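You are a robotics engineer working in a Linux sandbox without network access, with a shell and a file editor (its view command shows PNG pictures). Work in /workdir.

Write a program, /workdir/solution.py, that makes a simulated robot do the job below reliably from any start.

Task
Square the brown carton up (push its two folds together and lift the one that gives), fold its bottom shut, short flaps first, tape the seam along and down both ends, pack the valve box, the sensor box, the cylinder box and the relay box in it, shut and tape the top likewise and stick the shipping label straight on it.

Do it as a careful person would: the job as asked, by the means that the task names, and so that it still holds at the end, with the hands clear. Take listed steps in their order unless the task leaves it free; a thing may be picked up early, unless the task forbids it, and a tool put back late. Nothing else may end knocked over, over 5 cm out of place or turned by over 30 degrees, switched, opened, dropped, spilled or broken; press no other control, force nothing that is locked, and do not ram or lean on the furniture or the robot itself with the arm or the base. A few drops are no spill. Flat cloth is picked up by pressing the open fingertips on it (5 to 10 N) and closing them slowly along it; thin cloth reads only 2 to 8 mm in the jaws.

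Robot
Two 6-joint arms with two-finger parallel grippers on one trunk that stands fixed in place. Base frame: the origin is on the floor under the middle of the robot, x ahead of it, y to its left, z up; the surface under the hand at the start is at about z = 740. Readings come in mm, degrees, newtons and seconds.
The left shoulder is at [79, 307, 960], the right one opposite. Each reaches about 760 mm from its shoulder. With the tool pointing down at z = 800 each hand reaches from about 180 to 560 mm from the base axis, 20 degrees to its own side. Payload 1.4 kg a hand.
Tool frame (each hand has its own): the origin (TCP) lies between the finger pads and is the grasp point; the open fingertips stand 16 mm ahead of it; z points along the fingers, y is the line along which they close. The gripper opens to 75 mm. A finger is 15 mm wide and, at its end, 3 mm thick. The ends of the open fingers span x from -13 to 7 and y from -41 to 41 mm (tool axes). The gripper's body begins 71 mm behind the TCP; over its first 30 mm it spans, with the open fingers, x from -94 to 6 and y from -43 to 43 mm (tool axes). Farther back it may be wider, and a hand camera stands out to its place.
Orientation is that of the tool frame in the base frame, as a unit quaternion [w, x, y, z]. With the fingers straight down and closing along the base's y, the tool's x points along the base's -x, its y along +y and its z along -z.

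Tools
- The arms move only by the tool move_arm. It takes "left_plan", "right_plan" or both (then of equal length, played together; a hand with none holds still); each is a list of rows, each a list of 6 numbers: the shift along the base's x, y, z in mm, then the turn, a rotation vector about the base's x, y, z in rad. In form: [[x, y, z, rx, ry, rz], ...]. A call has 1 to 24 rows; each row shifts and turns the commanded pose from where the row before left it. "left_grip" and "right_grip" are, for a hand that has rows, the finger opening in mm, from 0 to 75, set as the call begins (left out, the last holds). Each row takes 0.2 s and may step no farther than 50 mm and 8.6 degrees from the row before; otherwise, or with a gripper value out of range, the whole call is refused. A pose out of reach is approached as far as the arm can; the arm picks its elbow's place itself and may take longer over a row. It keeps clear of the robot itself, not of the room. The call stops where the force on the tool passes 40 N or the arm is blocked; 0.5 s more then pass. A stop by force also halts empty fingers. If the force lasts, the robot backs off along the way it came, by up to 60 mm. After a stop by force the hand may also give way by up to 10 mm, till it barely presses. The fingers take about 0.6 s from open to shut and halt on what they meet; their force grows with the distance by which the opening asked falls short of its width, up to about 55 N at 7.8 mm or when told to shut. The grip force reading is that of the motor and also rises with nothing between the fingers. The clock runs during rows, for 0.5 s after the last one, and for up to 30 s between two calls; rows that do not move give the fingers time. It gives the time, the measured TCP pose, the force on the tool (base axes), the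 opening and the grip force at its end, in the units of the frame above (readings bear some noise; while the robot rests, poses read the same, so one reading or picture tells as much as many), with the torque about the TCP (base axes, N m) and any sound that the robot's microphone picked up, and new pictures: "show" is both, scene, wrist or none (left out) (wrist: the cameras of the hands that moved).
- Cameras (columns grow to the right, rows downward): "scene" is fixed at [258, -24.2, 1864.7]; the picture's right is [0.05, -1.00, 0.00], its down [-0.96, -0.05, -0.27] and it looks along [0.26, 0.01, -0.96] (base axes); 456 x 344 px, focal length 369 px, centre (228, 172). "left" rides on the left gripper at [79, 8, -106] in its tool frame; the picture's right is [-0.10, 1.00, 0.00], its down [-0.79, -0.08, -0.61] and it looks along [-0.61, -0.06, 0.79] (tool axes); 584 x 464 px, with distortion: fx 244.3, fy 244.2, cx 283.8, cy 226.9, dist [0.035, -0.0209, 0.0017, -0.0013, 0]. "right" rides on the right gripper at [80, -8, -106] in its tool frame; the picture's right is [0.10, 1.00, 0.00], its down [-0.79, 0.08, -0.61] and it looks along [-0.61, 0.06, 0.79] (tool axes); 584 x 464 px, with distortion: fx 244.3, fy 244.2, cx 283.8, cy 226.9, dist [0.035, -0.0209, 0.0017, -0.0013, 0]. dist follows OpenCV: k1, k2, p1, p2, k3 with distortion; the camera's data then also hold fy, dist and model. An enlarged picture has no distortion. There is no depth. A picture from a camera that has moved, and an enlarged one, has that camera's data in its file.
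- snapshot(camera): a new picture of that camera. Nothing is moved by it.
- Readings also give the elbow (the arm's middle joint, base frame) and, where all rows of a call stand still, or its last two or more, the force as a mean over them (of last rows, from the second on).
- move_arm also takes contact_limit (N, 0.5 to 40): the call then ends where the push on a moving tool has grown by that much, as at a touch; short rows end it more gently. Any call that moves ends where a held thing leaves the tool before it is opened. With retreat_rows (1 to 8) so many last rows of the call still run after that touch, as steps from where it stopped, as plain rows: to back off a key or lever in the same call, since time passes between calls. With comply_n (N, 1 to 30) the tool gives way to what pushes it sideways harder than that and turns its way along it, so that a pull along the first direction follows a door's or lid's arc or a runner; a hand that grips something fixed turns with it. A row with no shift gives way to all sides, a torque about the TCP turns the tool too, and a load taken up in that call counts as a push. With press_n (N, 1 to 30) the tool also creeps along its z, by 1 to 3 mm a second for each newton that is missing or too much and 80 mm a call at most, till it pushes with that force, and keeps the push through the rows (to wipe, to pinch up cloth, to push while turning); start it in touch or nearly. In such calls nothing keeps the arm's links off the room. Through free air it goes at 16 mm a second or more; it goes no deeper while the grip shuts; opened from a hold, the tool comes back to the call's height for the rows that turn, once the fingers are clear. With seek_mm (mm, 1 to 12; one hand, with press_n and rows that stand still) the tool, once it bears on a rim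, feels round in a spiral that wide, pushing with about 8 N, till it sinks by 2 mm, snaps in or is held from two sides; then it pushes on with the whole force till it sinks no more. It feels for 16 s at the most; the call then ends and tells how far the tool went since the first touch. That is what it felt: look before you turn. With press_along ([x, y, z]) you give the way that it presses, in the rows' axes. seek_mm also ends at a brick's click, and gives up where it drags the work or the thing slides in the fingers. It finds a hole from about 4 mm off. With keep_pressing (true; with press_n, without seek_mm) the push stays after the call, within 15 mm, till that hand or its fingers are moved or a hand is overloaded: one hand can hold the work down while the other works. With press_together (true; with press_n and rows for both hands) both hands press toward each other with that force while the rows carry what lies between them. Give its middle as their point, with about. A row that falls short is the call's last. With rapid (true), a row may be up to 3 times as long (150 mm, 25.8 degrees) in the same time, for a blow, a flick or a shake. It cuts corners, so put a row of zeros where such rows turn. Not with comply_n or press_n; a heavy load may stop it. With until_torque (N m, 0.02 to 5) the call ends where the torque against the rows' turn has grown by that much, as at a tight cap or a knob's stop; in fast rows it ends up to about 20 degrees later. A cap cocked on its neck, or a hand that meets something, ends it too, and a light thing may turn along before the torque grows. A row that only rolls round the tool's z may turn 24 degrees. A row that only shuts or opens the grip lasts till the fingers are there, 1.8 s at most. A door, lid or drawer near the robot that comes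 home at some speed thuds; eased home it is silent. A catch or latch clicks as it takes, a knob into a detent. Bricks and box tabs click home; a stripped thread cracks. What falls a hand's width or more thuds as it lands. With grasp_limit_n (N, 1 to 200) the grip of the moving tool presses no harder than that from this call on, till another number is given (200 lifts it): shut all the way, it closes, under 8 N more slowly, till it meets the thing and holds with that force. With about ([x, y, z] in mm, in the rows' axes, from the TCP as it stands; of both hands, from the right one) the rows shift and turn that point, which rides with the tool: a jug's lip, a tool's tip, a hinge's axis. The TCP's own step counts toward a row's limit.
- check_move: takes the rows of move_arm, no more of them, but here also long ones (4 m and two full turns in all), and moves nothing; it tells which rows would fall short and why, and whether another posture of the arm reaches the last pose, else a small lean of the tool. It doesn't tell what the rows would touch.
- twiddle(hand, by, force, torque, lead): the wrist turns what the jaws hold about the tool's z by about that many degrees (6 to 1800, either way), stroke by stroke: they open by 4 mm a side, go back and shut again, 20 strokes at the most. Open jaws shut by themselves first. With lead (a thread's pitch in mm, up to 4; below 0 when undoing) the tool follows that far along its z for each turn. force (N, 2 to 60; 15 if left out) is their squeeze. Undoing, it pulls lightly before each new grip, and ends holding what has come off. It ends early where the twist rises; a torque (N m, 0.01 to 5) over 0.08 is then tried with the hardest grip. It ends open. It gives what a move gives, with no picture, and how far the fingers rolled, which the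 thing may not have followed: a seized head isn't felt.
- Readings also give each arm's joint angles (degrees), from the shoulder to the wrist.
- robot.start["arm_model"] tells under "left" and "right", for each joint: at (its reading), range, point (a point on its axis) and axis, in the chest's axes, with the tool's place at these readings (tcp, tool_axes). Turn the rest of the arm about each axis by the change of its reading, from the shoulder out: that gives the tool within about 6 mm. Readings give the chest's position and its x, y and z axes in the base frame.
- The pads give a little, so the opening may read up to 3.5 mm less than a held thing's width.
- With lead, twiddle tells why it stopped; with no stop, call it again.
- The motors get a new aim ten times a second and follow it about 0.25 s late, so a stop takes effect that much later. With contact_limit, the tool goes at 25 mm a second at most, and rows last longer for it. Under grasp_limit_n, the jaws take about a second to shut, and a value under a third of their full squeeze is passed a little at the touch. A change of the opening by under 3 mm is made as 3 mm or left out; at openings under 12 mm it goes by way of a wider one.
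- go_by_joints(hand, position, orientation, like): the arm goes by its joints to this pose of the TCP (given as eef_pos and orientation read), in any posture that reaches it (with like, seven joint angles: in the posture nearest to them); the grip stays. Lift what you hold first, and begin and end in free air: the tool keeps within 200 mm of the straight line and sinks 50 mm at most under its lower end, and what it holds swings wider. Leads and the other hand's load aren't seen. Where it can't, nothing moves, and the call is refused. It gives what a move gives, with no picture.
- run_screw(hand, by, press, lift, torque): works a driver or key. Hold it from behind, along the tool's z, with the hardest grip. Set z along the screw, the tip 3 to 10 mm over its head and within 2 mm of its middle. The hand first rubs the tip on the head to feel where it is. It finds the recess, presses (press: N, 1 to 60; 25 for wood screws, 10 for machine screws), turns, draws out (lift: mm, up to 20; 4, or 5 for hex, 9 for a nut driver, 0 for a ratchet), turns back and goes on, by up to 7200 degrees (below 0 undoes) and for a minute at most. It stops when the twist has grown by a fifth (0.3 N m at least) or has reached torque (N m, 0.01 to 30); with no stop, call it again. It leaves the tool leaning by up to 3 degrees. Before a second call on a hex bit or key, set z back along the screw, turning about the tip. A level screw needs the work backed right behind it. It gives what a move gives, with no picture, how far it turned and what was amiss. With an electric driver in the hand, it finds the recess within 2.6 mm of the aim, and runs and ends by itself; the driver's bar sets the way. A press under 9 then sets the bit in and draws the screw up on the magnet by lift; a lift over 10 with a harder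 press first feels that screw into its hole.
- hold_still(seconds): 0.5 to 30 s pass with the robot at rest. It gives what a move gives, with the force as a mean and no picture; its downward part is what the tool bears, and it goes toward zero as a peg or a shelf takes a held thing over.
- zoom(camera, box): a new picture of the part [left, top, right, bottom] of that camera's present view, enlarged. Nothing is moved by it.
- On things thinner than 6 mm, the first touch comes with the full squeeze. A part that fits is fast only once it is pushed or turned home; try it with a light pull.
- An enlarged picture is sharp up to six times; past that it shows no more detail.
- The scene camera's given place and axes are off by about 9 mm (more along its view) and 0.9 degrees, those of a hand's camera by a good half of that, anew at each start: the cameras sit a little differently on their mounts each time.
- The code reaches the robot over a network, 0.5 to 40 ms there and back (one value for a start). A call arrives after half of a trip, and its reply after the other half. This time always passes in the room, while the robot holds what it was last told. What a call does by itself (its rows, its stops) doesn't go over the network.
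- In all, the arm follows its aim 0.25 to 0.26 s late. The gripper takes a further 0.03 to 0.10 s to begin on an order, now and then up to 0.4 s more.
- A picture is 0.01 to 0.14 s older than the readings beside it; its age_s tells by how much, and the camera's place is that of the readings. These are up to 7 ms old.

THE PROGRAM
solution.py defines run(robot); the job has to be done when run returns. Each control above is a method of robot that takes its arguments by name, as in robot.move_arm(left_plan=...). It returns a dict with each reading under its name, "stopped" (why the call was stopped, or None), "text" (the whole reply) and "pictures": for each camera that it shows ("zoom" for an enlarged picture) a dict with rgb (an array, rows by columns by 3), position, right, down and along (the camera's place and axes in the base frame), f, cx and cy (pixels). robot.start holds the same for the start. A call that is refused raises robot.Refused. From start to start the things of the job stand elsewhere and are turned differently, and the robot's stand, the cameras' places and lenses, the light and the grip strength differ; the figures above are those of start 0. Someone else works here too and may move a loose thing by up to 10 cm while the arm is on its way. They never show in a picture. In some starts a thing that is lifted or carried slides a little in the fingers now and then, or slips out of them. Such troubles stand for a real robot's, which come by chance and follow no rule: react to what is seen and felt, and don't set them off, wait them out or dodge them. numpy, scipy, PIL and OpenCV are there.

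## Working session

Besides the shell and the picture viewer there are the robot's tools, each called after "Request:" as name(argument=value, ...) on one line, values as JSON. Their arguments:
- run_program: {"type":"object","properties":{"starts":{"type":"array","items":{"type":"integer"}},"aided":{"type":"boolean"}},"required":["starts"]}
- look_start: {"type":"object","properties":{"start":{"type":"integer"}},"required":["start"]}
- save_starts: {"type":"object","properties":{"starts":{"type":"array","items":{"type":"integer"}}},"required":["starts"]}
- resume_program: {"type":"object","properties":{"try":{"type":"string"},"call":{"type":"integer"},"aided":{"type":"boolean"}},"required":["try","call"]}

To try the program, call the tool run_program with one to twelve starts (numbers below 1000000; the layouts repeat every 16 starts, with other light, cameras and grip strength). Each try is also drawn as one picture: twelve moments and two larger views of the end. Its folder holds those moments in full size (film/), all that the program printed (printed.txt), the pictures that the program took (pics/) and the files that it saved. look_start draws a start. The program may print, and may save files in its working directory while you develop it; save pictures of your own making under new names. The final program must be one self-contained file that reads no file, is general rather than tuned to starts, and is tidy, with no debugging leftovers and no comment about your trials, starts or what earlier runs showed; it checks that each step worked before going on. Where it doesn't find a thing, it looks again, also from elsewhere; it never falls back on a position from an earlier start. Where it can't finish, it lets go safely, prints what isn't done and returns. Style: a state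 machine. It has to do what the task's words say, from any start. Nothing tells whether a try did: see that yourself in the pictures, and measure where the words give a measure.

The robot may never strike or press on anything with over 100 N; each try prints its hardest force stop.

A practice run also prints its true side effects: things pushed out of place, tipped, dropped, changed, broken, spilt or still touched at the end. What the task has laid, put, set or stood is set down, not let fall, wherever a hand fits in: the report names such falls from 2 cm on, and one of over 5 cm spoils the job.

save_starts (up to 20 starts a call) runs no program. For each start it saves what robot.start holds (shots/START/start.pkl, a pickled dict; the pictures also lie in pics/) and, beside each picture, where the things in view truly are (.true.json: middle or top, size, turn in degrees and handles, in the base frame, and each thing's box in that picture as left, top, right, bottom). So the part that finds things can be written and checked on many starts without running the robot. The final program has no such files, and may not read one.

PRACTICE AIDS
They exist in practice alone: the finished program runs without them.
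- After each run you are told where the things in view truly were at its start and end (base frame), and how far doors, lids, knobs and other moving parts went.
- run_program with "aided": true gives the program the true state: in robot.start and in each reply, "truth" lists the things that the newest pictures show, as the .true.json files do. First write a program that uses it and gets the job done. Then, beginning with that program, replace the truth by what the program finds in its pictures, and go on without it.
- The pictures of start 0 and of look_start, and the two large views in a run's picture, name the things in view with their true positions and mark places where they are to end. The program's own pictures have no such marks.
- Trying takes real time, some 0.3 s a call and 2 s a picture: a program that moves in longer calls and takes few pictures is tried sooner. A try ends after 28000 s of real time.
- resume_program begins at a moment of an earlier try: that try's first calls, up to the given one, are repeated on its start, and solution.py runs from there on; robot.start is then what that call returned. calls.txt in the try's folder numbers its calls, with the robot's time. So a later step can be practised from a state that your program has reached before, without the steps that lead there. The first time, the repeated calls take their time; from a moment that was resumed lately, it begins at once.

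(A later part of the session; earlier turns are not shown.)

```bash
        if min(apply(T, vec(s, 0, 0))[0] for s in (-200, 200)) < self.world.near + 25:
            return False
        poses = [flat, flat.opened(125), *(self.carton.at(blend(self.carton.T, T, t)) for t in (0.35, 0.7))]
        return (all(self.clear_of_fixtures(c, 4) for c in poses) and self.mover.can(squaring(flat), 8, LOOSE)
                and self.mover.can(standing(flat.at(T @ pose(-25 * AHEAD)).opened(70), self.spot), 5, LOOSE))

    def zone(self):
        """The blocks over the table that the carton and the hands beside it still need."""
        blocks = [("work", self.spot @ pose(vec(30, 15, 0)), vec(170, 110, 100))]
        if "carton squared" not in self.done:
            blocks.append(("hand", self.carton.at(self.flat_spot).fold() @ pose(vec(60, -25, 0)), vec(70, 75, 100)))
            blocks += [block for t in (0.3, 0.65, 1) for block in self.carton.at(blend(self.carton.T, self.flat_spot, t)).blocks()]
        return blocks

    def box_spots(self, box, zone=()):
        spots = spots_around(370, 20, 0, range(250, 640, 30), range(-100, 340, 30), range(0, 360, 30), box.half[2], 0)
        return self.free_spots(box, spots, zone)

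    def make_room(self):
        zone = Room(self.zone())
        in_the_way = [box for box in self.world.boxes if zone.gap(moved_balls(box.T, box.balls())) < 3]
        if not in_the_way:
            return self.slide
        box = in_the_way[sum(self.mishaps.values()) % len(in_the_way)]
        self.relocate(box, self.box_spots(box, self.zone()))
        return self.make_room

    def slide(self):
        if span(self.carton.fold(), self.carton.at(self.flat_spot).fold(), 18, 6) < 1:
            return self.square
        ways = self.approach(sliding, self.carton, self.flat_spot)
        self.arms.move(piece(ways, 1), mm=14, degrees=3)
        self.carton.T = self.flat_spot
        self.find(self.carton)
        return self.slide

    # ---- squaring up

    def square(self):
        arms, carton = self.arms, self.carton
        if carton.squareness > 55:
            self.done.add("carton squared")
            return self.stand
        ways = self.approach(squaring, carton)
        if carton.squareness < 6:
            ways = self.feel_for_folds(ways)
        arms.move(piece(ways, 2, -7), mm=10, degrees=4)
        apart = norm(arms.tip("left") - arms.tip("right"))
        if apart > 355:
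            arms.move({h: [way[2], way[1], way[0]] for h, way in ways.items()}, mm=15)
            raise Trouble("the carton did not give")
        arms.move(piece(ways, -7), mm=14, degrees=5)
        opened = carton.opened(70)
        carton.T, carton.angles = opened.T, opened.angles
        self.find(carton)
        return self.square

    def feel_for_folds(self, ways):
        """Finds the table with both hands and the folds between them; gives the ways, set right by what was felt."""
        arms, along = self.arms, self.carton.T[:3, 0]
        rise = (7, 5, 8.5, 3.5)[sum(self.mishaps.values()) % 4]
        down = {h: way[1]._replace(pose=shifted(way[1].pose, -7 * UP * (h == "right")), force=-4 * UP) for h, way in ways.items()}
        arms.move({h: [Push(goal.pose, at=goal.at), goal] for h, goal in down.items()}, mm=10)
        shift = {"left": along * 14 - arms.lag("left"), "right": (rise - 7 - arms.lag("right")[2]) * UP}
        beside, trim = placed(pose(shift["right"]), ways["right"])[1], 0.0
        for step in (0, 4, 9, 16):
            arms.move({"right": beside._replace(pose=shifted(beside.pose, step * along + trim * UP))})
            trim += 0.8 * (arms.lag("right")[2] - trim)
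        shift["right"] += (shift["left"] @ along) * along + trim * UP
        ways = {h: placed(pose(shift[h]), way) for h, way in ways.items()}
        arms.move(piece(ways, 2, 3), mm=6)
        apart = (arms.tip("left") - arms.tip("right")) @ along
        require(362 < apart < 395, "the fingers missed the folds")
        return ways

    def stand(self):
        carton = self.carton
        if carton.quarters == 2:
            return self.fold_short_flaps
        require(carton.quarters == 1, "the carton has fallen over")
        ways = self.approach(standing, carton, self.spot)
        self.arms.move(piece(ways, 1, 2), mm=16)
        require(1.5 < self.arms.grip("left", 0) < 6, "the pinch missed the flap")
        self.arms.move(piece(ways, 2, -1), mm=20, degrees=5)
        self.arms.grip("left", 34)
        self.arms.move(piece(ways, -1), mm=18)
        carton.T = carton.resting(self.spot[:3, 3], heading(self.spot[:3, 0]), 2)
        self.find(carton)
        return self.stand

    # ---- shutting an end

    def fold_short_flaps(self):
        ways = self.approach(folding_short_flaps, self.carton)
        self.arms.move(piece(ways, 1, -3), mm=9)
        short = max(abs(self.arms.lag(h)[2]) for h in SIDE)
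        self.arms.move(piece(ways, -3), mm=16)
        require(short < 25, "the short flaps did not fold")
        self.carton.angles[0] = rad(88)
        self.carton.set_flaps(SIDE, self.end, 68)
        self.creased = set()
        return self.crease

    def crease(self):
        """A short flap springs back too far for the long ones to pass, unless it is once pinched flat against its wall."""
        arms, carton = self.arms, self.carton
        walls = [wall for wall in SIDE if wall not in self.creased]
        if not walls:
            return self.fold_long_flaps
        wall = walls[0]
        for box in self.packed:
            if in_the_sweep(carton, box, wall) > -3:
                self.nudge(box, -SIDE[wall] * min(in_the_sweep(carton, box, wall) + 10, 32))
                return self.crease
        ways = self.approach(creasing, carton, wall)
        arms.move(piece(ways, 1), mm=12)
        pinched = arms.grip("right", 0)
        if pinched < 12 and len(walls) == 1:
            goal = self.on_spot(self.spot, carton.quarters).T
            ways = {"right": placed(goal @ inv(carton.T), ways["right"])}
            arms.move(piece(ways, -1), mm=10, degrees=3)
            carton.T = goal
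        arms.grip("right", 60)
        arms.move({"right": ways["right"][2::-1]}, mm=22)
        require(4.5 < pinched < 12, f"the {wall} flap was not pinched flat")
        carton.set_flaps([wall], self.end, 92)
        self.creased.add(wall)
        return self.crease

    def nudge(self, box, distance):
        ways = self.approach(nudging, self.carton, box, distance)
        self.arms.move(piece(ways, 1, 4), mm=20)
        before = self.arms.tip("right")
        self.arms.move(piece(ways, 4, 7), mm=8)
        along = self.carton.T[:3, 0]
        box.T = shifted(box.T, ((self.arms.tip("right") - before) @ along) * along)
        self.arms.move(piece(ways, 7), mm=25)

    def fold_long_flaps(self):
        ways = self.approach(folding_long_flaps, self.carton)
        self.arms.move(piece(ways, 1, -2), mm=8)
        short = max(abs(self.arms.lag(h)[2]) for h in SIDE)
        self.arms.move(piece(ways, -2), mm=14)
        if short > 18:
            self.creased, self.state = set(), self.crease
            raise Trouble("the long flaps did not fold")
        self.carton.set_flaps(("front", "back"), self.end, 50)
        self.done.add("top shut" if self.end == TOP else "bottom shut")
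        return self.fetch_gun

    # ---- taping

    def fetch_gun(self):
        gun, offers = self.gun, taping_grips(self.gun)
        if self.best_taking(gun, offers):
            self.take(gun, offers)
            return self.tape
        spots = spots_around(450, -540, 30, range(390, 570, 20), range(int(self.gun_home[1, 3]), -440, 20), (10, 20, 30, 40), gun.p[2] - TABLE)
        handy = (spot for spot in self.free_spots(gun, spots, self.zone(), 45) if self.mover.can(taking(gun.at(spot[1]), offers), 14))
        self.relocate(gun, handy, ["right"])
        return self.fetch_gun

    def roll(self, moments, mm=12):
        self.arms.move(taping(self.carton, self.gun.grasp, moments).ways([0]), mm=mm, degrees=4)
        return self.arms.heard

    def tape(self):
        arms, carton, gun = self.arms, self.carton, self.gun
        if not gun.hand:
            return self.fetch_gun
        hold = self.approach(holding_shut, carton)["left"]
        arms.move({"left": hold[1]}, mm=12)
        arms.move({"left": hold[2]}, mm=10, grip={"left": 30})
        require(abs(arms.lag("left")[2]) < 14, "the flaps do not shut")
        carton.set_flaps(("front", "back"), self.end, 90)
        self.mover.travel({"right": taping(carton, gun.grasp, UP_AND_OVER).ways([0])["right"][0].pose})
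        require(not self.eyes.look([carton, gun], SIDE), "lost sight of the tape gun or the carton")
        arms.settle(taping(carton, gun.grasp, UP_AND_OVER[:1]).ways([0]))
        require("rip" in self.roll(UP_AND_OVER[1:], 9), "no tape came off the roll")
        arms.move({"left": [hold[2].pose, shifted(hold[0].pose, 60 * carton.T[:3, 0])]}, mm=25)
        self.mover.travel({"left": PARKED["left"]})
        self.roll(LEAN_FORWARD)
        self.eyes.look([carton, gun], ["right"])
        self.roll(LEAN_FORWARD + ON_TO_THE_END)
        ahead = taping(carton, gun.grasp, ON_TO_THE_END + DOWN_THE_END[-1:] + CUT[-1:]).ways([0])["right"]
        steady = self.approach(steadying, carton, also=[gun], rest=[np.vstack([self.mover.balls("right", ik("right", g.pose)[0]) for g in ahead])])
        arms.move(piece(steady, 1), mm=15)
        self.roll(DOWN_THE_END, 7)
        self.roll(CUT, 8)
        self.roll(AWAY, 20)
        arms.move({"left": steady["left"][1::-1]}, mm=20)
        return self.put_gun_down

    def put_gun_down(self):
        gun = self.gun
        if gun.hand:
            taken = self.taken_from["right"] @ gun.grasp
            fallback = pose(vec(taken[0, 3], taken[1, 3], self.gun_home[2, 3]), rz(heading(taken[:3, 0])))
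            self.set_down(gun, self.home_spots() + [(30 + k, turned(fallback, rad(k) * UP, fallback[:3, 3])) for k in (0, 6, 12)])
        return self.check_tape

    def home_spots(self):
        home = self.gun_home
        return [(abs(turn) / 2 + norm(shift) / 3, shifted(turned(home, rad(turn) * UP, home[:3, 3]), shift))
                for turn in (0, 7, -7, 14, -14, 20) for shift in (ZERO, vec(-14, 10, 0), vec(-24, 16, 0))]

    def check_tape(self):
        self.find(self.carton)
        if not self.eyes.taped():
            self.state = self.fetch_gun
            raise Trouble("the seam is not taped")
        self.done.add("top taped" if self.end == TOP else "bottom taped")
        return self.return_gun if self.end == TOP else self.turn_over

    def return_gun(self):
        self.find(self.gun)
        if span(self.gun.T, self.gun_home, 40, 25) > 1:
            self.relocate(self.gun, self.home_spots(), ["right"])
            return self.return_gun
        self.done.add("tape gun put back")
        return self.peel_label

    # ---- packing

    def turn_over(self):
        carton = self.carton
        if carton.quarters == 0 and span(carton.T, self.on_spot(self.spot, 0).T, 45, 14) < 1:
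            self.end = TOP
            return self.pack
        turn = int(carton.quarters != 0)
        ways = self.approach(turning, carton, self.spot, turn)
        self.arms.move(piece(ways, 1, 3), mm=12)
        apart = (self.arms.tip("left") - self.arms.tip("right")) @ carton.T[:3, 0]
        require(abs(apart - 2 * END) < 22, "the hands missed the carton's ends")
        self.arms.move(piece(ways, 3), mm=16, degrees=7.6)
        carton.T = self.on_spot(self.spot, carton.quarters + turn).T
        require(not self.eyes.look([carton], SIDE), "the carton did not turn")
        return self.turn_over

    def pack(self):
        box = next((box for box in self.world.boxes if box not in self.packed), None)
        if not box:
            self.done.add("boxes packed")
            return self.fold_short_flaps
        offers = packing_grips(box)
        if not self.best_taking(box, offers):
            self.relocate(box, (spot for spot in self.box_spots(box) if self.mover.can(taking(box.at(spot[1]), offers)._replace(
                options=[(*offer, 0, 0) for offer in offers]), 14)))
            return self.pack
        self.take(box, offers)
        ways = self.approach(packing, self.carton, box, also=[box])
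        self.arms.move(piece(ways, 1, 2), mm=22)
        self.arms.move(piece(ways, 2, -1), mm=10)
        require(abs(self.arms.lag("right")[2]) < 14, f"the {box.name} does not go down")
        self.let_go(box, 11)
        self.packed.append(box)
        self.arms.move(piece(ways, -1), mm=22)
        return self.pack

    # ---- labelling

    def peel_label(self):
        label = self.label
        if label.hand:
            return self.stick_label
        ways = self.approach(peeling, label, self.carton, also=[self.world.feeder])
        self.arms.move(piece(ways, 1, 2), mm=10)
        self.arms.grip("left", 0)
        self.hold("left", label, inv(self.arms.now("left")) @ label.T @ turned(pose(), rad(self.chosen[0] + 10) * LEFTWARD, LABEL_PINCH))
        self.arms.move(piece(ways, 2, 4), mm=8)
        return self.stick_label

    def stick_label(self):
        label, arms = self.label, self.arms
        label.T = arms.now("left") @ label.grasp
        ways = self.approach(labelling, self.carton, label, also=[label])
        arms.move(piece(ways, 1, 5), mm=10)
        self.let_go(label, 12)
        arms.move(piece(ways, 5, 7), mm=10)
        arms.move({"right": ways["right"][7:]}, mm=16)
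        label.T = self.carton.lid() @ LABEL_PLACE
        self.find(self.carton, label)
        self.done.add("label stuck on")
        return None


def run(robot):
    arms, world = Arms(robot), World()
    Job(arms, world, Eyes(robot, arms, world)).run()
E
python3 - <<'E'
s=open('/workdir/src/b_arms.py').read()
a=s.index('    def settle(')
s=s[:a]+'''    def settle(self, goals, within=2.5):
        """Goes on to goals close by, taking out what the hands, in free air, fell short of their last ones."""
        for hand in goals:
            self.trim[hand] = self.trim[hand] + np.clip(ik(hand, self.sent[hand])[0] - self.allowance(hand, self.q(hand)) - self.q(hand), -0.03, 0.03)
        if any(span(self.now(h), way[-1].pose, within, within / 2) > 1 for h, way in goals.items()):
            self.move(goals)
'''
open('/workdir/src/b_arms.py','w').write(s)
s=open('/workdir/src/c_things.py').read()
s=s.replace('''    name = ""

''','''    name, balance = "", ZERO

''').replace('''name, squeeze, weight, width = "tape gun", 200, 4.2, 24.0''','''name, squeeze, weight, width, balance = "tape gun", 200, 4.2, 24.0, vec(15, 0, 0)''').replace('''name, squeeze, weight = "label", 200, 0.0''','''name, weight, width = "label", 0.0, 0.0''')
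open('/workdir/src/c_things.py','w').write(s)
s=open('/workdir/src/d_room.py').read()
s=s.replace('''        grip = {h: opening for h, opening in (grip or {}).items() if h in goals}
''','''        grip = grip or {}
        goals = {h: T for h, T in goals.items() if h in grip or span(T, self.arms.aim(h), 1, 1) > 1}
        if not goals:
            return
''')
open('/workdir/src/d_room.py','w').write(s)
E
echo "from e_strokes import *" > src/f_eyes.py
cat > dry.py <<'E'
"""offline dry run of the job with perfect arms and eyes"""
import sys,time,pickle; sys.path.insert(0,'/workdir/src')
import g_job as J
from g_job import *
from facts import *
np.set_printoptions(precision=0,suppress=True,linewidth=200)
def soft(c,m):
    if not c and m.startswith(('no ','cannot')) and 'tape came' not in m: raise Trouble(m)
J.require=soft
class Robot:
    class Refused(Exception): pass
class FakeArms(Arms):
    def __init__(s):
        s.robot=Robot(); s.offset={h:np.zeros(6) for h in SIDE}; s.lead=dict(s.offset); s.trim=dict(s.offset); s.weight={h:(0,ZERO) for h in SIDE}
        s.goal={'left':Push(frame(vec(295,410,1000),-UP,x=-AHEAD)),'right':Push(frame(vec(322,-229,955),-UP,x=-AHEAD))}; s.sent={h:s.aim(h) for h in SIDE}; s.g={h:75 for h in SIDE}; s.t=0; s.n=0; s.heard='rip snap'
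    def q(s,h): return ik(h,s.aim(h))[0]
    def opening(s,h):
        t=s.world.held(h); return max(s.g[h],t.width if t else 0)
    def play(s,paths,grip=None,rapid=False,**o):
        for h,p in paths.items():
            for g in p: s.sent[h]=s.command(h,as_push(g))
        s.g.update(grip or {}); n=max(map(len,paths.values())); s.t+=.2*n+.55*(1+n//24)+(.8 if o else 0); s.n+=1
    def settle(s,g): s.move(g)
class FakeEyes:
    def __init__(s,w,A): s.w,s.A,s.n=w,A,0
    def look(s,things,hands=(),reach=0,**k):
        s.n+=1+len(hands)
        for t in s.w.things:
            if t.hand: t.T=s.A.now(t.hand)@t.grasp
        return []
    def __getattr__(s,n): return lambda *a,**k: True
def world(n):
    w=World(); T=pickle.load(open('/workdir/layouts.pkl','rb'))[n]; T.setdefault('brown carton',dict(centre=[480,-250,742],yaw=-100))
    P=lambda t,d=0: pose(t['centre'],rz(rad(t['yaw']+d)))
    for b in w.boxes: b.T=P(T[b.name])
    c=P(T['brown carton'],180); w.carton.T=w.carton.resting(apply(c,vec(-75,0,0)),heading(c[:3,0]),1)
    w.label.T=P(T['shipping label'],90); w.feeder.T=w.label.T@pose(vec(31,0,-37.6))
    fixtures(w,n); return w
def go(n,verbose=False):
    w=world(n); A=FakeArms(); A.world=w; E=FakeEyes(w,A); j=Job(A,w,E); out=[]; t0=time.process_time()
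    def xy(T): return f'({T[0,3]:.0f},{T[1,3]:.0f},{deg(heading(T[:3,0])):.0f})'
    while j.state and len(out)<70:
        name=j.state.__name__; t=time.process_time(); s=A.t
        try: j.state=j.state()
        except Trouble as e:
            out.append(f'!!{name}: {e}')
            if verbose: import traceback; traceback.print_exc()
            break
        out.append(name)
        if verbose: print(name,f'cpu {time.process_time()-t:.1f} sim {A.t-s:.1f}',[o for o in getattr(j,'chosen',[]) if np.ndim(o)==0])
    c=Counter(out)
    print(n,*([xy(j.spot)] if j.spot is not None else []),*([xy(Carton().at(j.flat_spot).fold())] if j.flat_spot is not None else []),f"room {c['make_room']-1} pack {c['pack']-5} gun {c['fetch_gun']-2}/{c['return_gun']-1} sim {A.t:.0f} calls {A.n} pics {E.n} cpu {time.process_time()-t0:.0f}",out[-1],flush=True)
    return j
if __name__=='__main__':
    ns=[int(a) for a in sys.argv[1:]] or range(16)
    if len(ns)==1: go(ns[0],True)
    else:
        import multiprocessing as mp
        def f(n): go(n)
        with mp.get_context('fork').Pool(2) as p: p.map(f,ns,1)
E
cat > facts.py <<'E'
from c_things import *
EDGES=[(340,265),(335,310),(330,320),(180,385),(335,210),(245,405),(240,220),(375,200),(345,330),(235,335),(360,260),(190,375),(300,290),(345,385),(290,305),(275,365)]
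FOOT=[830,820,810,600,675,720,720,800,815,695,800,600,715,825,765,655]
FOOTY=[-330,-320,-310,-290,-300,-220,-400,-400,-300,-370,-400,-200,-50,-230,-300,-210]
GUN={0:(569,-696),4:(569,-696),1:(569,-596),2:(569,-596),8:(569,-596),3:(419,-496),5:(469,-496),6:(469,-696),7:(619,-696),9:(469,-596),10:(569,-646),11:(419,-546),12:(519,-646),13:(569,-546),14:(519,-596),15:(519,-596)}
def fixtures(w,n):
    w.near,w.left=EDGES[n]; w.board=pose(vec(FOOT[n],FOOTY[n],TABLE)); w.gun.T=pose(vec(*GUN[n],769),rz(rad(10)))
E
export OMP_NUM_THREADS=1 OPENBLAS_NUM_THREADS=1; time python3 dry.py 5
```

```text
5 (430,-130,120) room -1 pack -5 gun -2/-1 sim 2 calls 1 pics 1 cpu 2 !!survey: no room to square the cartonTraceback (most recent call last):
  File "/workdir/dry.py", line 44, in go
    try: j.state=j.state()
                 ~~~~~~~^^
  File "/workdir/src/g_job.py", line 173, in survey
    require(self.flat_spot is not None, "no room to square the carton")
    ~~~~~~~^^^^^^^^^^^^^^^^^^^^^^^^^^^^^^^^^^^^^^^^^^^^^^^^^^^^^^^^^^^^
  File "/workdir/dry.py", line 8, in soft
    if not c and m.startswith(('no ','cannot')) and 'tape came' not in m: raise Trouble(m)
                                                                          ^^^^^^^^^^^^^^^^
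a_geometry.Trouble: no room to square the carton

real	0m1.900s
user	0m1.792s
sys	0m0.032s
```

```bash
cd /workdir; ls; wc -l src/*.py dry.py facts.py; cat src/a_geometry.py src/b_arms.py
```

```text
__pycache__
carton.py
dev.py
dry.py
exp1.py
facts.py
k0.py
kin.py
lay.py
laymap.py
layouts.pkl
log.txt
mont.py
mot.py
old
pics
plan.py
rect.py
runs
s1.py
shape.py
shots
show.sh
solution.py
src
start0
t.py
v
xdev.py
  122 src/a_geometry.py
  200 src/b_arms.py
  197 src/c_things.py
  192 src/d_room.py
  312 src/e_strokes.py
    1 src/f_eyes.py
  481 src/g_job.py
   60 dry.py
    7 facts.py
 1572 total
import copy
import itertools
from collections import Counter
from typing import Callable, NamedTuple

import cv2
import numpy as np
from scipy.spatial.transform import Rotation

# ---------------------------------------------------------------- geometry (mm, base frame)

rad, deg, norm = np.radians, np.degrees, np.linalg.norm
ZERO = np.zeros(3)
AHEAD, LEFTWARD, UP = np.eye(3)
TABLE = 740.0


class Trouble(Exception):
    """A step did not work."""


def require(condition, complaint):
    if not condition:
        raise Trouble(complaint)


def vec(*a):
    return np.array(a, float)


def unit(v):
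    return np.asarray(v, float) / norm(v)


def level(v):
    return unit(vec(v[0], v[1], 0))


def cross(a, b):
    return vec(a[1] * b[2] - a[2] * b[1], a[2] * b[0] - a[0] * b[2], a[0] * b[1] - a[1] * b[0])


def wrap(angle, period=2 * np.pi):
    return (angle + period / 2) % period - period / 2


def heading(v):
    return np.arctan2(v[1], v[0])


def toward(a, b, degrees):
    """The direction a, turned by that many degrees toward b, which stands square to it."""
    return np.cos(rad(degrees)) * a + np.sin(rad(degrees)) * b


def rot(turn):
    return cv2.Rodrigues(np.asarray(turn, float))[0]


def rx(a):
    c, s = np.cos(a), np.sin(a)
    return np.array([[1, 0, 0], [0, c, -s], [0, s, c]])


def ry(a):
    c, s = np.cos(a), np.sin(a)
    return np.array([[c, 0, s], [0, 1, 0], [-s, 0, c]])


def rz(a):
    c, s = np.cos(a), np.sin(a)
    return np.array([[c, -s, 0], [s, c, 0], [0, 0, 1]])


def pose(p=ZERO, R=None):
    T = np.eye(4)
    T[:3, 3] = p
    if R is not None:
        T[:3, :3] = R
    return T


def frame(p, z, x=None, y=None):
    """The pose at p with that z, and its x (or y) as near as can be to the one given."""
    z = unit(z)
    x = cross(y, z) if x is None else x
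    x = unit(x - z * (x @ z))
    return pose(p, np.column_stack([x, cross(z, x), z]))


def inv(T):
    return pose(-T[:3, :3].T @ T[:3, 3], T[:3, :3].T)


def apply(T, p):
    return np.asarray(p, float) @ T[:3, :3].T + T[:3, 3]


def shifted(T, d):
    return pose(T[:3, 3] + d, T[:3, :3])


def turned(T, turn, about):
    return pose(about, rot(turn)) @ pose(-about) @ T


def turn_between(A, B):
    return Rotation.from_matrix(B[:3, :3] @ A[:3, :3].T).as_rotvec()


def blend(A, B, t):
    return pose(A[:3, 3] + t * (B[:3, 3] - A[:3, 3]), rot(t * turn_between(A, B)) @ A[:3, :3])


def span(A, B, mm, degrees):
    """How many steps of that size lie between two poses."""
    return max(norm(B[:3, 3] - A[:3, 3]) / mm, deg(norm(turn_between(A, B))) / degrees)


def fractions(steps):
    n = max(1, int(np.ceil(steps)))
    return np.arange(1, n + 1) / n
from a_geometry import *
# ---------------------------------------------------------------- the arms

SIDE = {"left": 1.0, "right": -1.0}
OTHER = {"left": "right", "right": "left"}
Q_LOW = rad([-148, -88, 2, -88, 2, -118])
Q_HIGH = rad([173, 118, 175, 88, 178, 118])
UPPER, FORE, FORE_BEND, WRIST = 264.0, np.hypot(245, 60), np.arctan2(60, 245), 74.0
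TCP_OFFSET = vec(44, 0, 166.3)
TOOL_AT_ZERO = ry(np.pi / 2)
TIP = vec(0, 0, 16)
STIFFNESS = vec(80, 80, 80, 10, 10, 10)  # N m per rad
FRICTION_LAG = rad([0.2, 0.75, 0.65, 0.62, 0.44, 0.4])


def chain(hand, q):
    """Elbow, two wrist points and the tool pose for six joint angles."""
    s = SIDE[hand]
    R = rz(-s * q[0])
    shoulder = vec(60, 300 * s, 960) + 20 * R[:, 0]
    R = R @ ry(q[1])
    elbow = shoulder + UPPER * R[:, 2]
    R = R @ ry(q[2] - np.pi / 2)
    wrist = elbow + R @ vec(245, 0, 60)
    R = R @ ry(q[3])
    knuckle = wrist + WRIST * R[:, 0]
    R = R @ rz(s * (q[4] - np.pi / 2)) @ rx(-s * q[5]) @ TOOL_AT_ZERO
    return elbow, wrist, knuckle, pose(knuckle + R @ TCP_OFFSET, R)


def fk(hand, q):
    return chain(hand, q)[-1]


def ik(hand, T):
    """Joint angles for a tool pose, and their distance (rad) from the nearest limit; below 0 is out of reach."""
    s = SIDE[hand]
    w = T[:3, 3] - T[:3, :3] @ TCP_OFFSET - vec(60, 300 * s, 960)
    swing = heading(w)
    M = rz(-swing) @ T[:3, :3] @ TOOL_AT_ZERO.T
    pitch = wrap(np.arctan2(-M[2, 0], M[0, 0]) - np.pi / 2) + np.pi / 2
    yaw = np.arcsin(min(1, max(-1, M[1, 0])))
    roll = np.arctan2(-M[1, 2], M[1, 1])
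    r = np.hypot(w[0], w[1]) - 20 - WRIST * np.cos(pitch)
    z = w[2] + WRIST * np.sin(pitch)
    c = (r * r + z * z - UPPER ** 2 - FORE ** 2) / (2 * UPPER * FORE)
    bend = np.arccos(min(1, max(-1, c)))
    lean = np.arctan2(r, z) - np.arctan2(FORE * np.sin(bend), UPPER + FORE * np.cos(bend))
    elbow = bend + FORE_BEND
    q = vec(-s * swing, lean, elbow, pitch - lean - elbow + np.pi / 2, np.pi / 2 + s * yaw, -s * roll)
    return q, min((q - Q_LOW).min(), (Q_HIGH - q).min(), 0.5 * (bend - 0.25) if c < 1 else 0.875 - c)


def jacobian(hand, q, point):
    """Motion (mm per rad of each joint) of a point given in the tool frame."""
    s = SIDE[hand]
    elbow, wrist, knuckle, T = chain(hand, q)
    base, R = vec(60, 300 * s, 960), rz(-s * q[0])
    axes = [-s * UP, R[:, 1], R[:, 1], R[:, 1], s * cross(knuckle - wrist, R[:, 1]) / WRIST, -s * T[:3, 2]]
    return np.cross(axes, apply(T, point) - [base, base + 20 * R[:, 0], elbow, wrist, knuckle, knuckle]).T


def fingertips(p, z, x=None, y=None):
    """The tool pose that has the fingertips at p."""
    return frame(p, z, x, y) @ pose(-TIP)


class Push(NamedTuple):
    """A tool pose, with the force that a point of the tool is to exert there."""
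    pose: np.ndarray
    force: np.ndarray = ZERO
    at: np.ndarray = TIP


def as_push(goal):
    return goal if isinstance(goal, Push) else Push(goal)


def placed(W, way):
    return [Push(W @ goal.pose, W[:3, :3] @ goal.force, goal.at) for goal in map(as_push, way)]


class Arms:
    """Drives the soft arms, allowing for their joints' offsets, give and friction."""

    def __init__(self, robot):
        self.robot = robot
        self.offset = {h: np.zeros(6) for h in SIDE}
        self.lead = {h: np.zeros(6) for h in SIDE}
        self.trim = {h: np.zeros(6) for h in SIDE}
        self.weight = {h: (0.0, ZERO) for h in SIDE}
        self.reply = robot.start
        self.sent, self.goal = {}, {}
        for hand in SIDE:
            self.start_afresh(hand)

    def reading(self, hand):
        w, x, y, z = self.reply[hand + "_orientation"]
        return pose(self.reply[hand + "_eef_pos"], Rotation.from_quat([x, y, z, w]).as_matrix())

    def angles(self, hand):
        return rad(np.delete(self.reply[hand + "_joint angles"], 2))

    def q(self, hand):
        return self.angles(hand) + self.offset[hand]

    def now(self, hand):
        return fk(hand, self.q(hand))

    def tip(self, hand):
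        return apply(self.now(hand), TIP)

    def opening(self, hand):
        return self.reply[hand + "_opening"]

    def aim(self, hand):
        return self.goal[hand].pose

    def lag(self, hand):
        """What the hand's working point falls short of its goal."""
        goal = self.goal[hand]
        return apply(goal.pose, goal.at) - apply(self.now(hand), goal.at)

    def start_afresh(self, hand):
        self.sent[hand], self.goal[hand] = self.reading(hand), Push(self.now(hand))

    def give(self, hand, q, force, at):
        """How far the joints give under that force."""
        return jacobian(hand, q, at).T @ force / 1000 / STIFFNESS

    def allowance(self, hand, q):
        newtons, at = self.weight[hand]
        return self.give(hand, q, newtons * UP, at) + self.lead[hand] + self.trim[hand] - self.offset[hand]

    def exerted(self, hand, at=TIP):
        """The force that this point of the tool exerts, from how far the joints have given."""
        q = self.q(hand)
        given = ik(hand, self.sent[hand])[0] - self.allowance(hand, q) - q
        return np.linalg.lstsq(np.array([self.give(hand, q, e, at) / FRICTION_LAG for e in np.eye(3)]).T, given / FRICTION_LAG, rcond=None)[0]

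    def command(self, hand, goal):
        """The pose to ask for, so that the tool gets to the goal."""
        q, margin = ik(hand, goal.pose)
        before, margin_before = ik(hand, self.aim(hand))
        require(margin > min(margin_before, 0) - 0.05, f"the {hand} arm cannot reach")
        self.lead[hand] = np.clip(self.lead[hand] + 8 * (q - before), -FRICTION_LAG, FRICTION_LAG)
        self.goal[hand] = goal
        q = np.clip(q + self.give(hand, q, goal.force, goal.at) + self.allowance(hand, q), Q_LOW, Q_HIGH)
        q[2] = max(q[2], FORE_BEND + 0.2)
        return fk(hand, q)

    def play(self, paths, grip=None, rapid=False, **options):
        """Plays goals, a row for each, both hands in step."""
        limit = (90, 24) if rapid else (49, 8.4)
        rows = {h: [] for h in paths}
        sent, kept = dict(self.sent), (dict(self.goal), dict(self.lead))
        try:
            for k in range(max(map(len, paths.values()))):
                asked = {h: self.command(h, as_push(path[min(k, len(path) - 1)])) for h, path in paths.items()}
                n = len(fractions(max(span(sent[h], asked[h], *limit) for h in paths)))
                for h, T in asked.items():
                    rows[h] += [(np.r_[T[:3, 3] - sent[h][:3, 3], turn_between(sent[h], T)] / n).tolist()] * n
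                sent.update(asked)
        except Trouble:
            self.goal, self.lead = kept
            raise
        self.sent = sent
        options.update({h + "_grip": float(opening) for h, opening in (grip or {}).items()}, **({"rapid": True} if rapid else {}))
        self.heard = ""
        for first in range(0, max(map(len, rows.values())), 24):
            self.reply = self.robot.move_arm(**{h + "_plan": r[first:first + 24] for h, r in rows.items()}, **options)
            text = self.reply["text"]
            self.heard += "".join(line for line in text.splitlines() if line.startswith("heard"))
            if self.reply["stopped"] or "out of reach" in text:
                for hand in paths:
                    self.start_afresh(hand)
                raise Trouble(f"the arm was stopped ({self.reply['stopped'] or 'out of reach'})")

    def move(self, goals, mm=30, degrees=6, **options):
        """Moves straight through the goals, by about that much a row."""
        goals = {h: [as_push(g) for g in (way if isinstance(way, list) else [way])] for h, way in goals.items()}
        paths = {h: [self.goal[h]] for h in goals}
        for k in range(max(map(len, goals.values()))):
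            legs = {h: (paths[h][-1], way[min(k, len(way) - 1)]) for h, way in goals.items()}
            steps = max(max(span(a.pose, b.pose, mm, degrees), norm(b.force - a.force) / 5) for a, b in legs.values())
            for h, (a, b) in legs.items():
                at = b.at if b.force.any() else a.at
                paths[h] += [Push(blend(a.pose, b.pose, t), a.force + t * (b.force - a.force), at) for t in fractions(steps)[:-1]] + [b]
        self.play({h: path[1:] for h, path in paths.items()}, **options)

    def grip(self, hand, opening, newtons=200):
        self.play({hand: [self.goal[hand]]}, {hand: opening}, grasp_limit_n=newtons)
        return self.opening(hand)

    def settle(self, goals, within=2.5):
        """Goes on to goals close by, taking out what the hands, in free air, fell short of their last ones."""
        for hand in goals:
            self.trim[hand] = self.trim[hand] + np.clip(ik(hand, self.sent[hand])[0] - self.allowance(hand, self.q(hand)) - self.q(hand), -0.03, 0.03)
        if any(span(self.now(h), way[-1].pose, within, within / 2) > 1 for h, way in goals.items()):
            self.move(goals)
```

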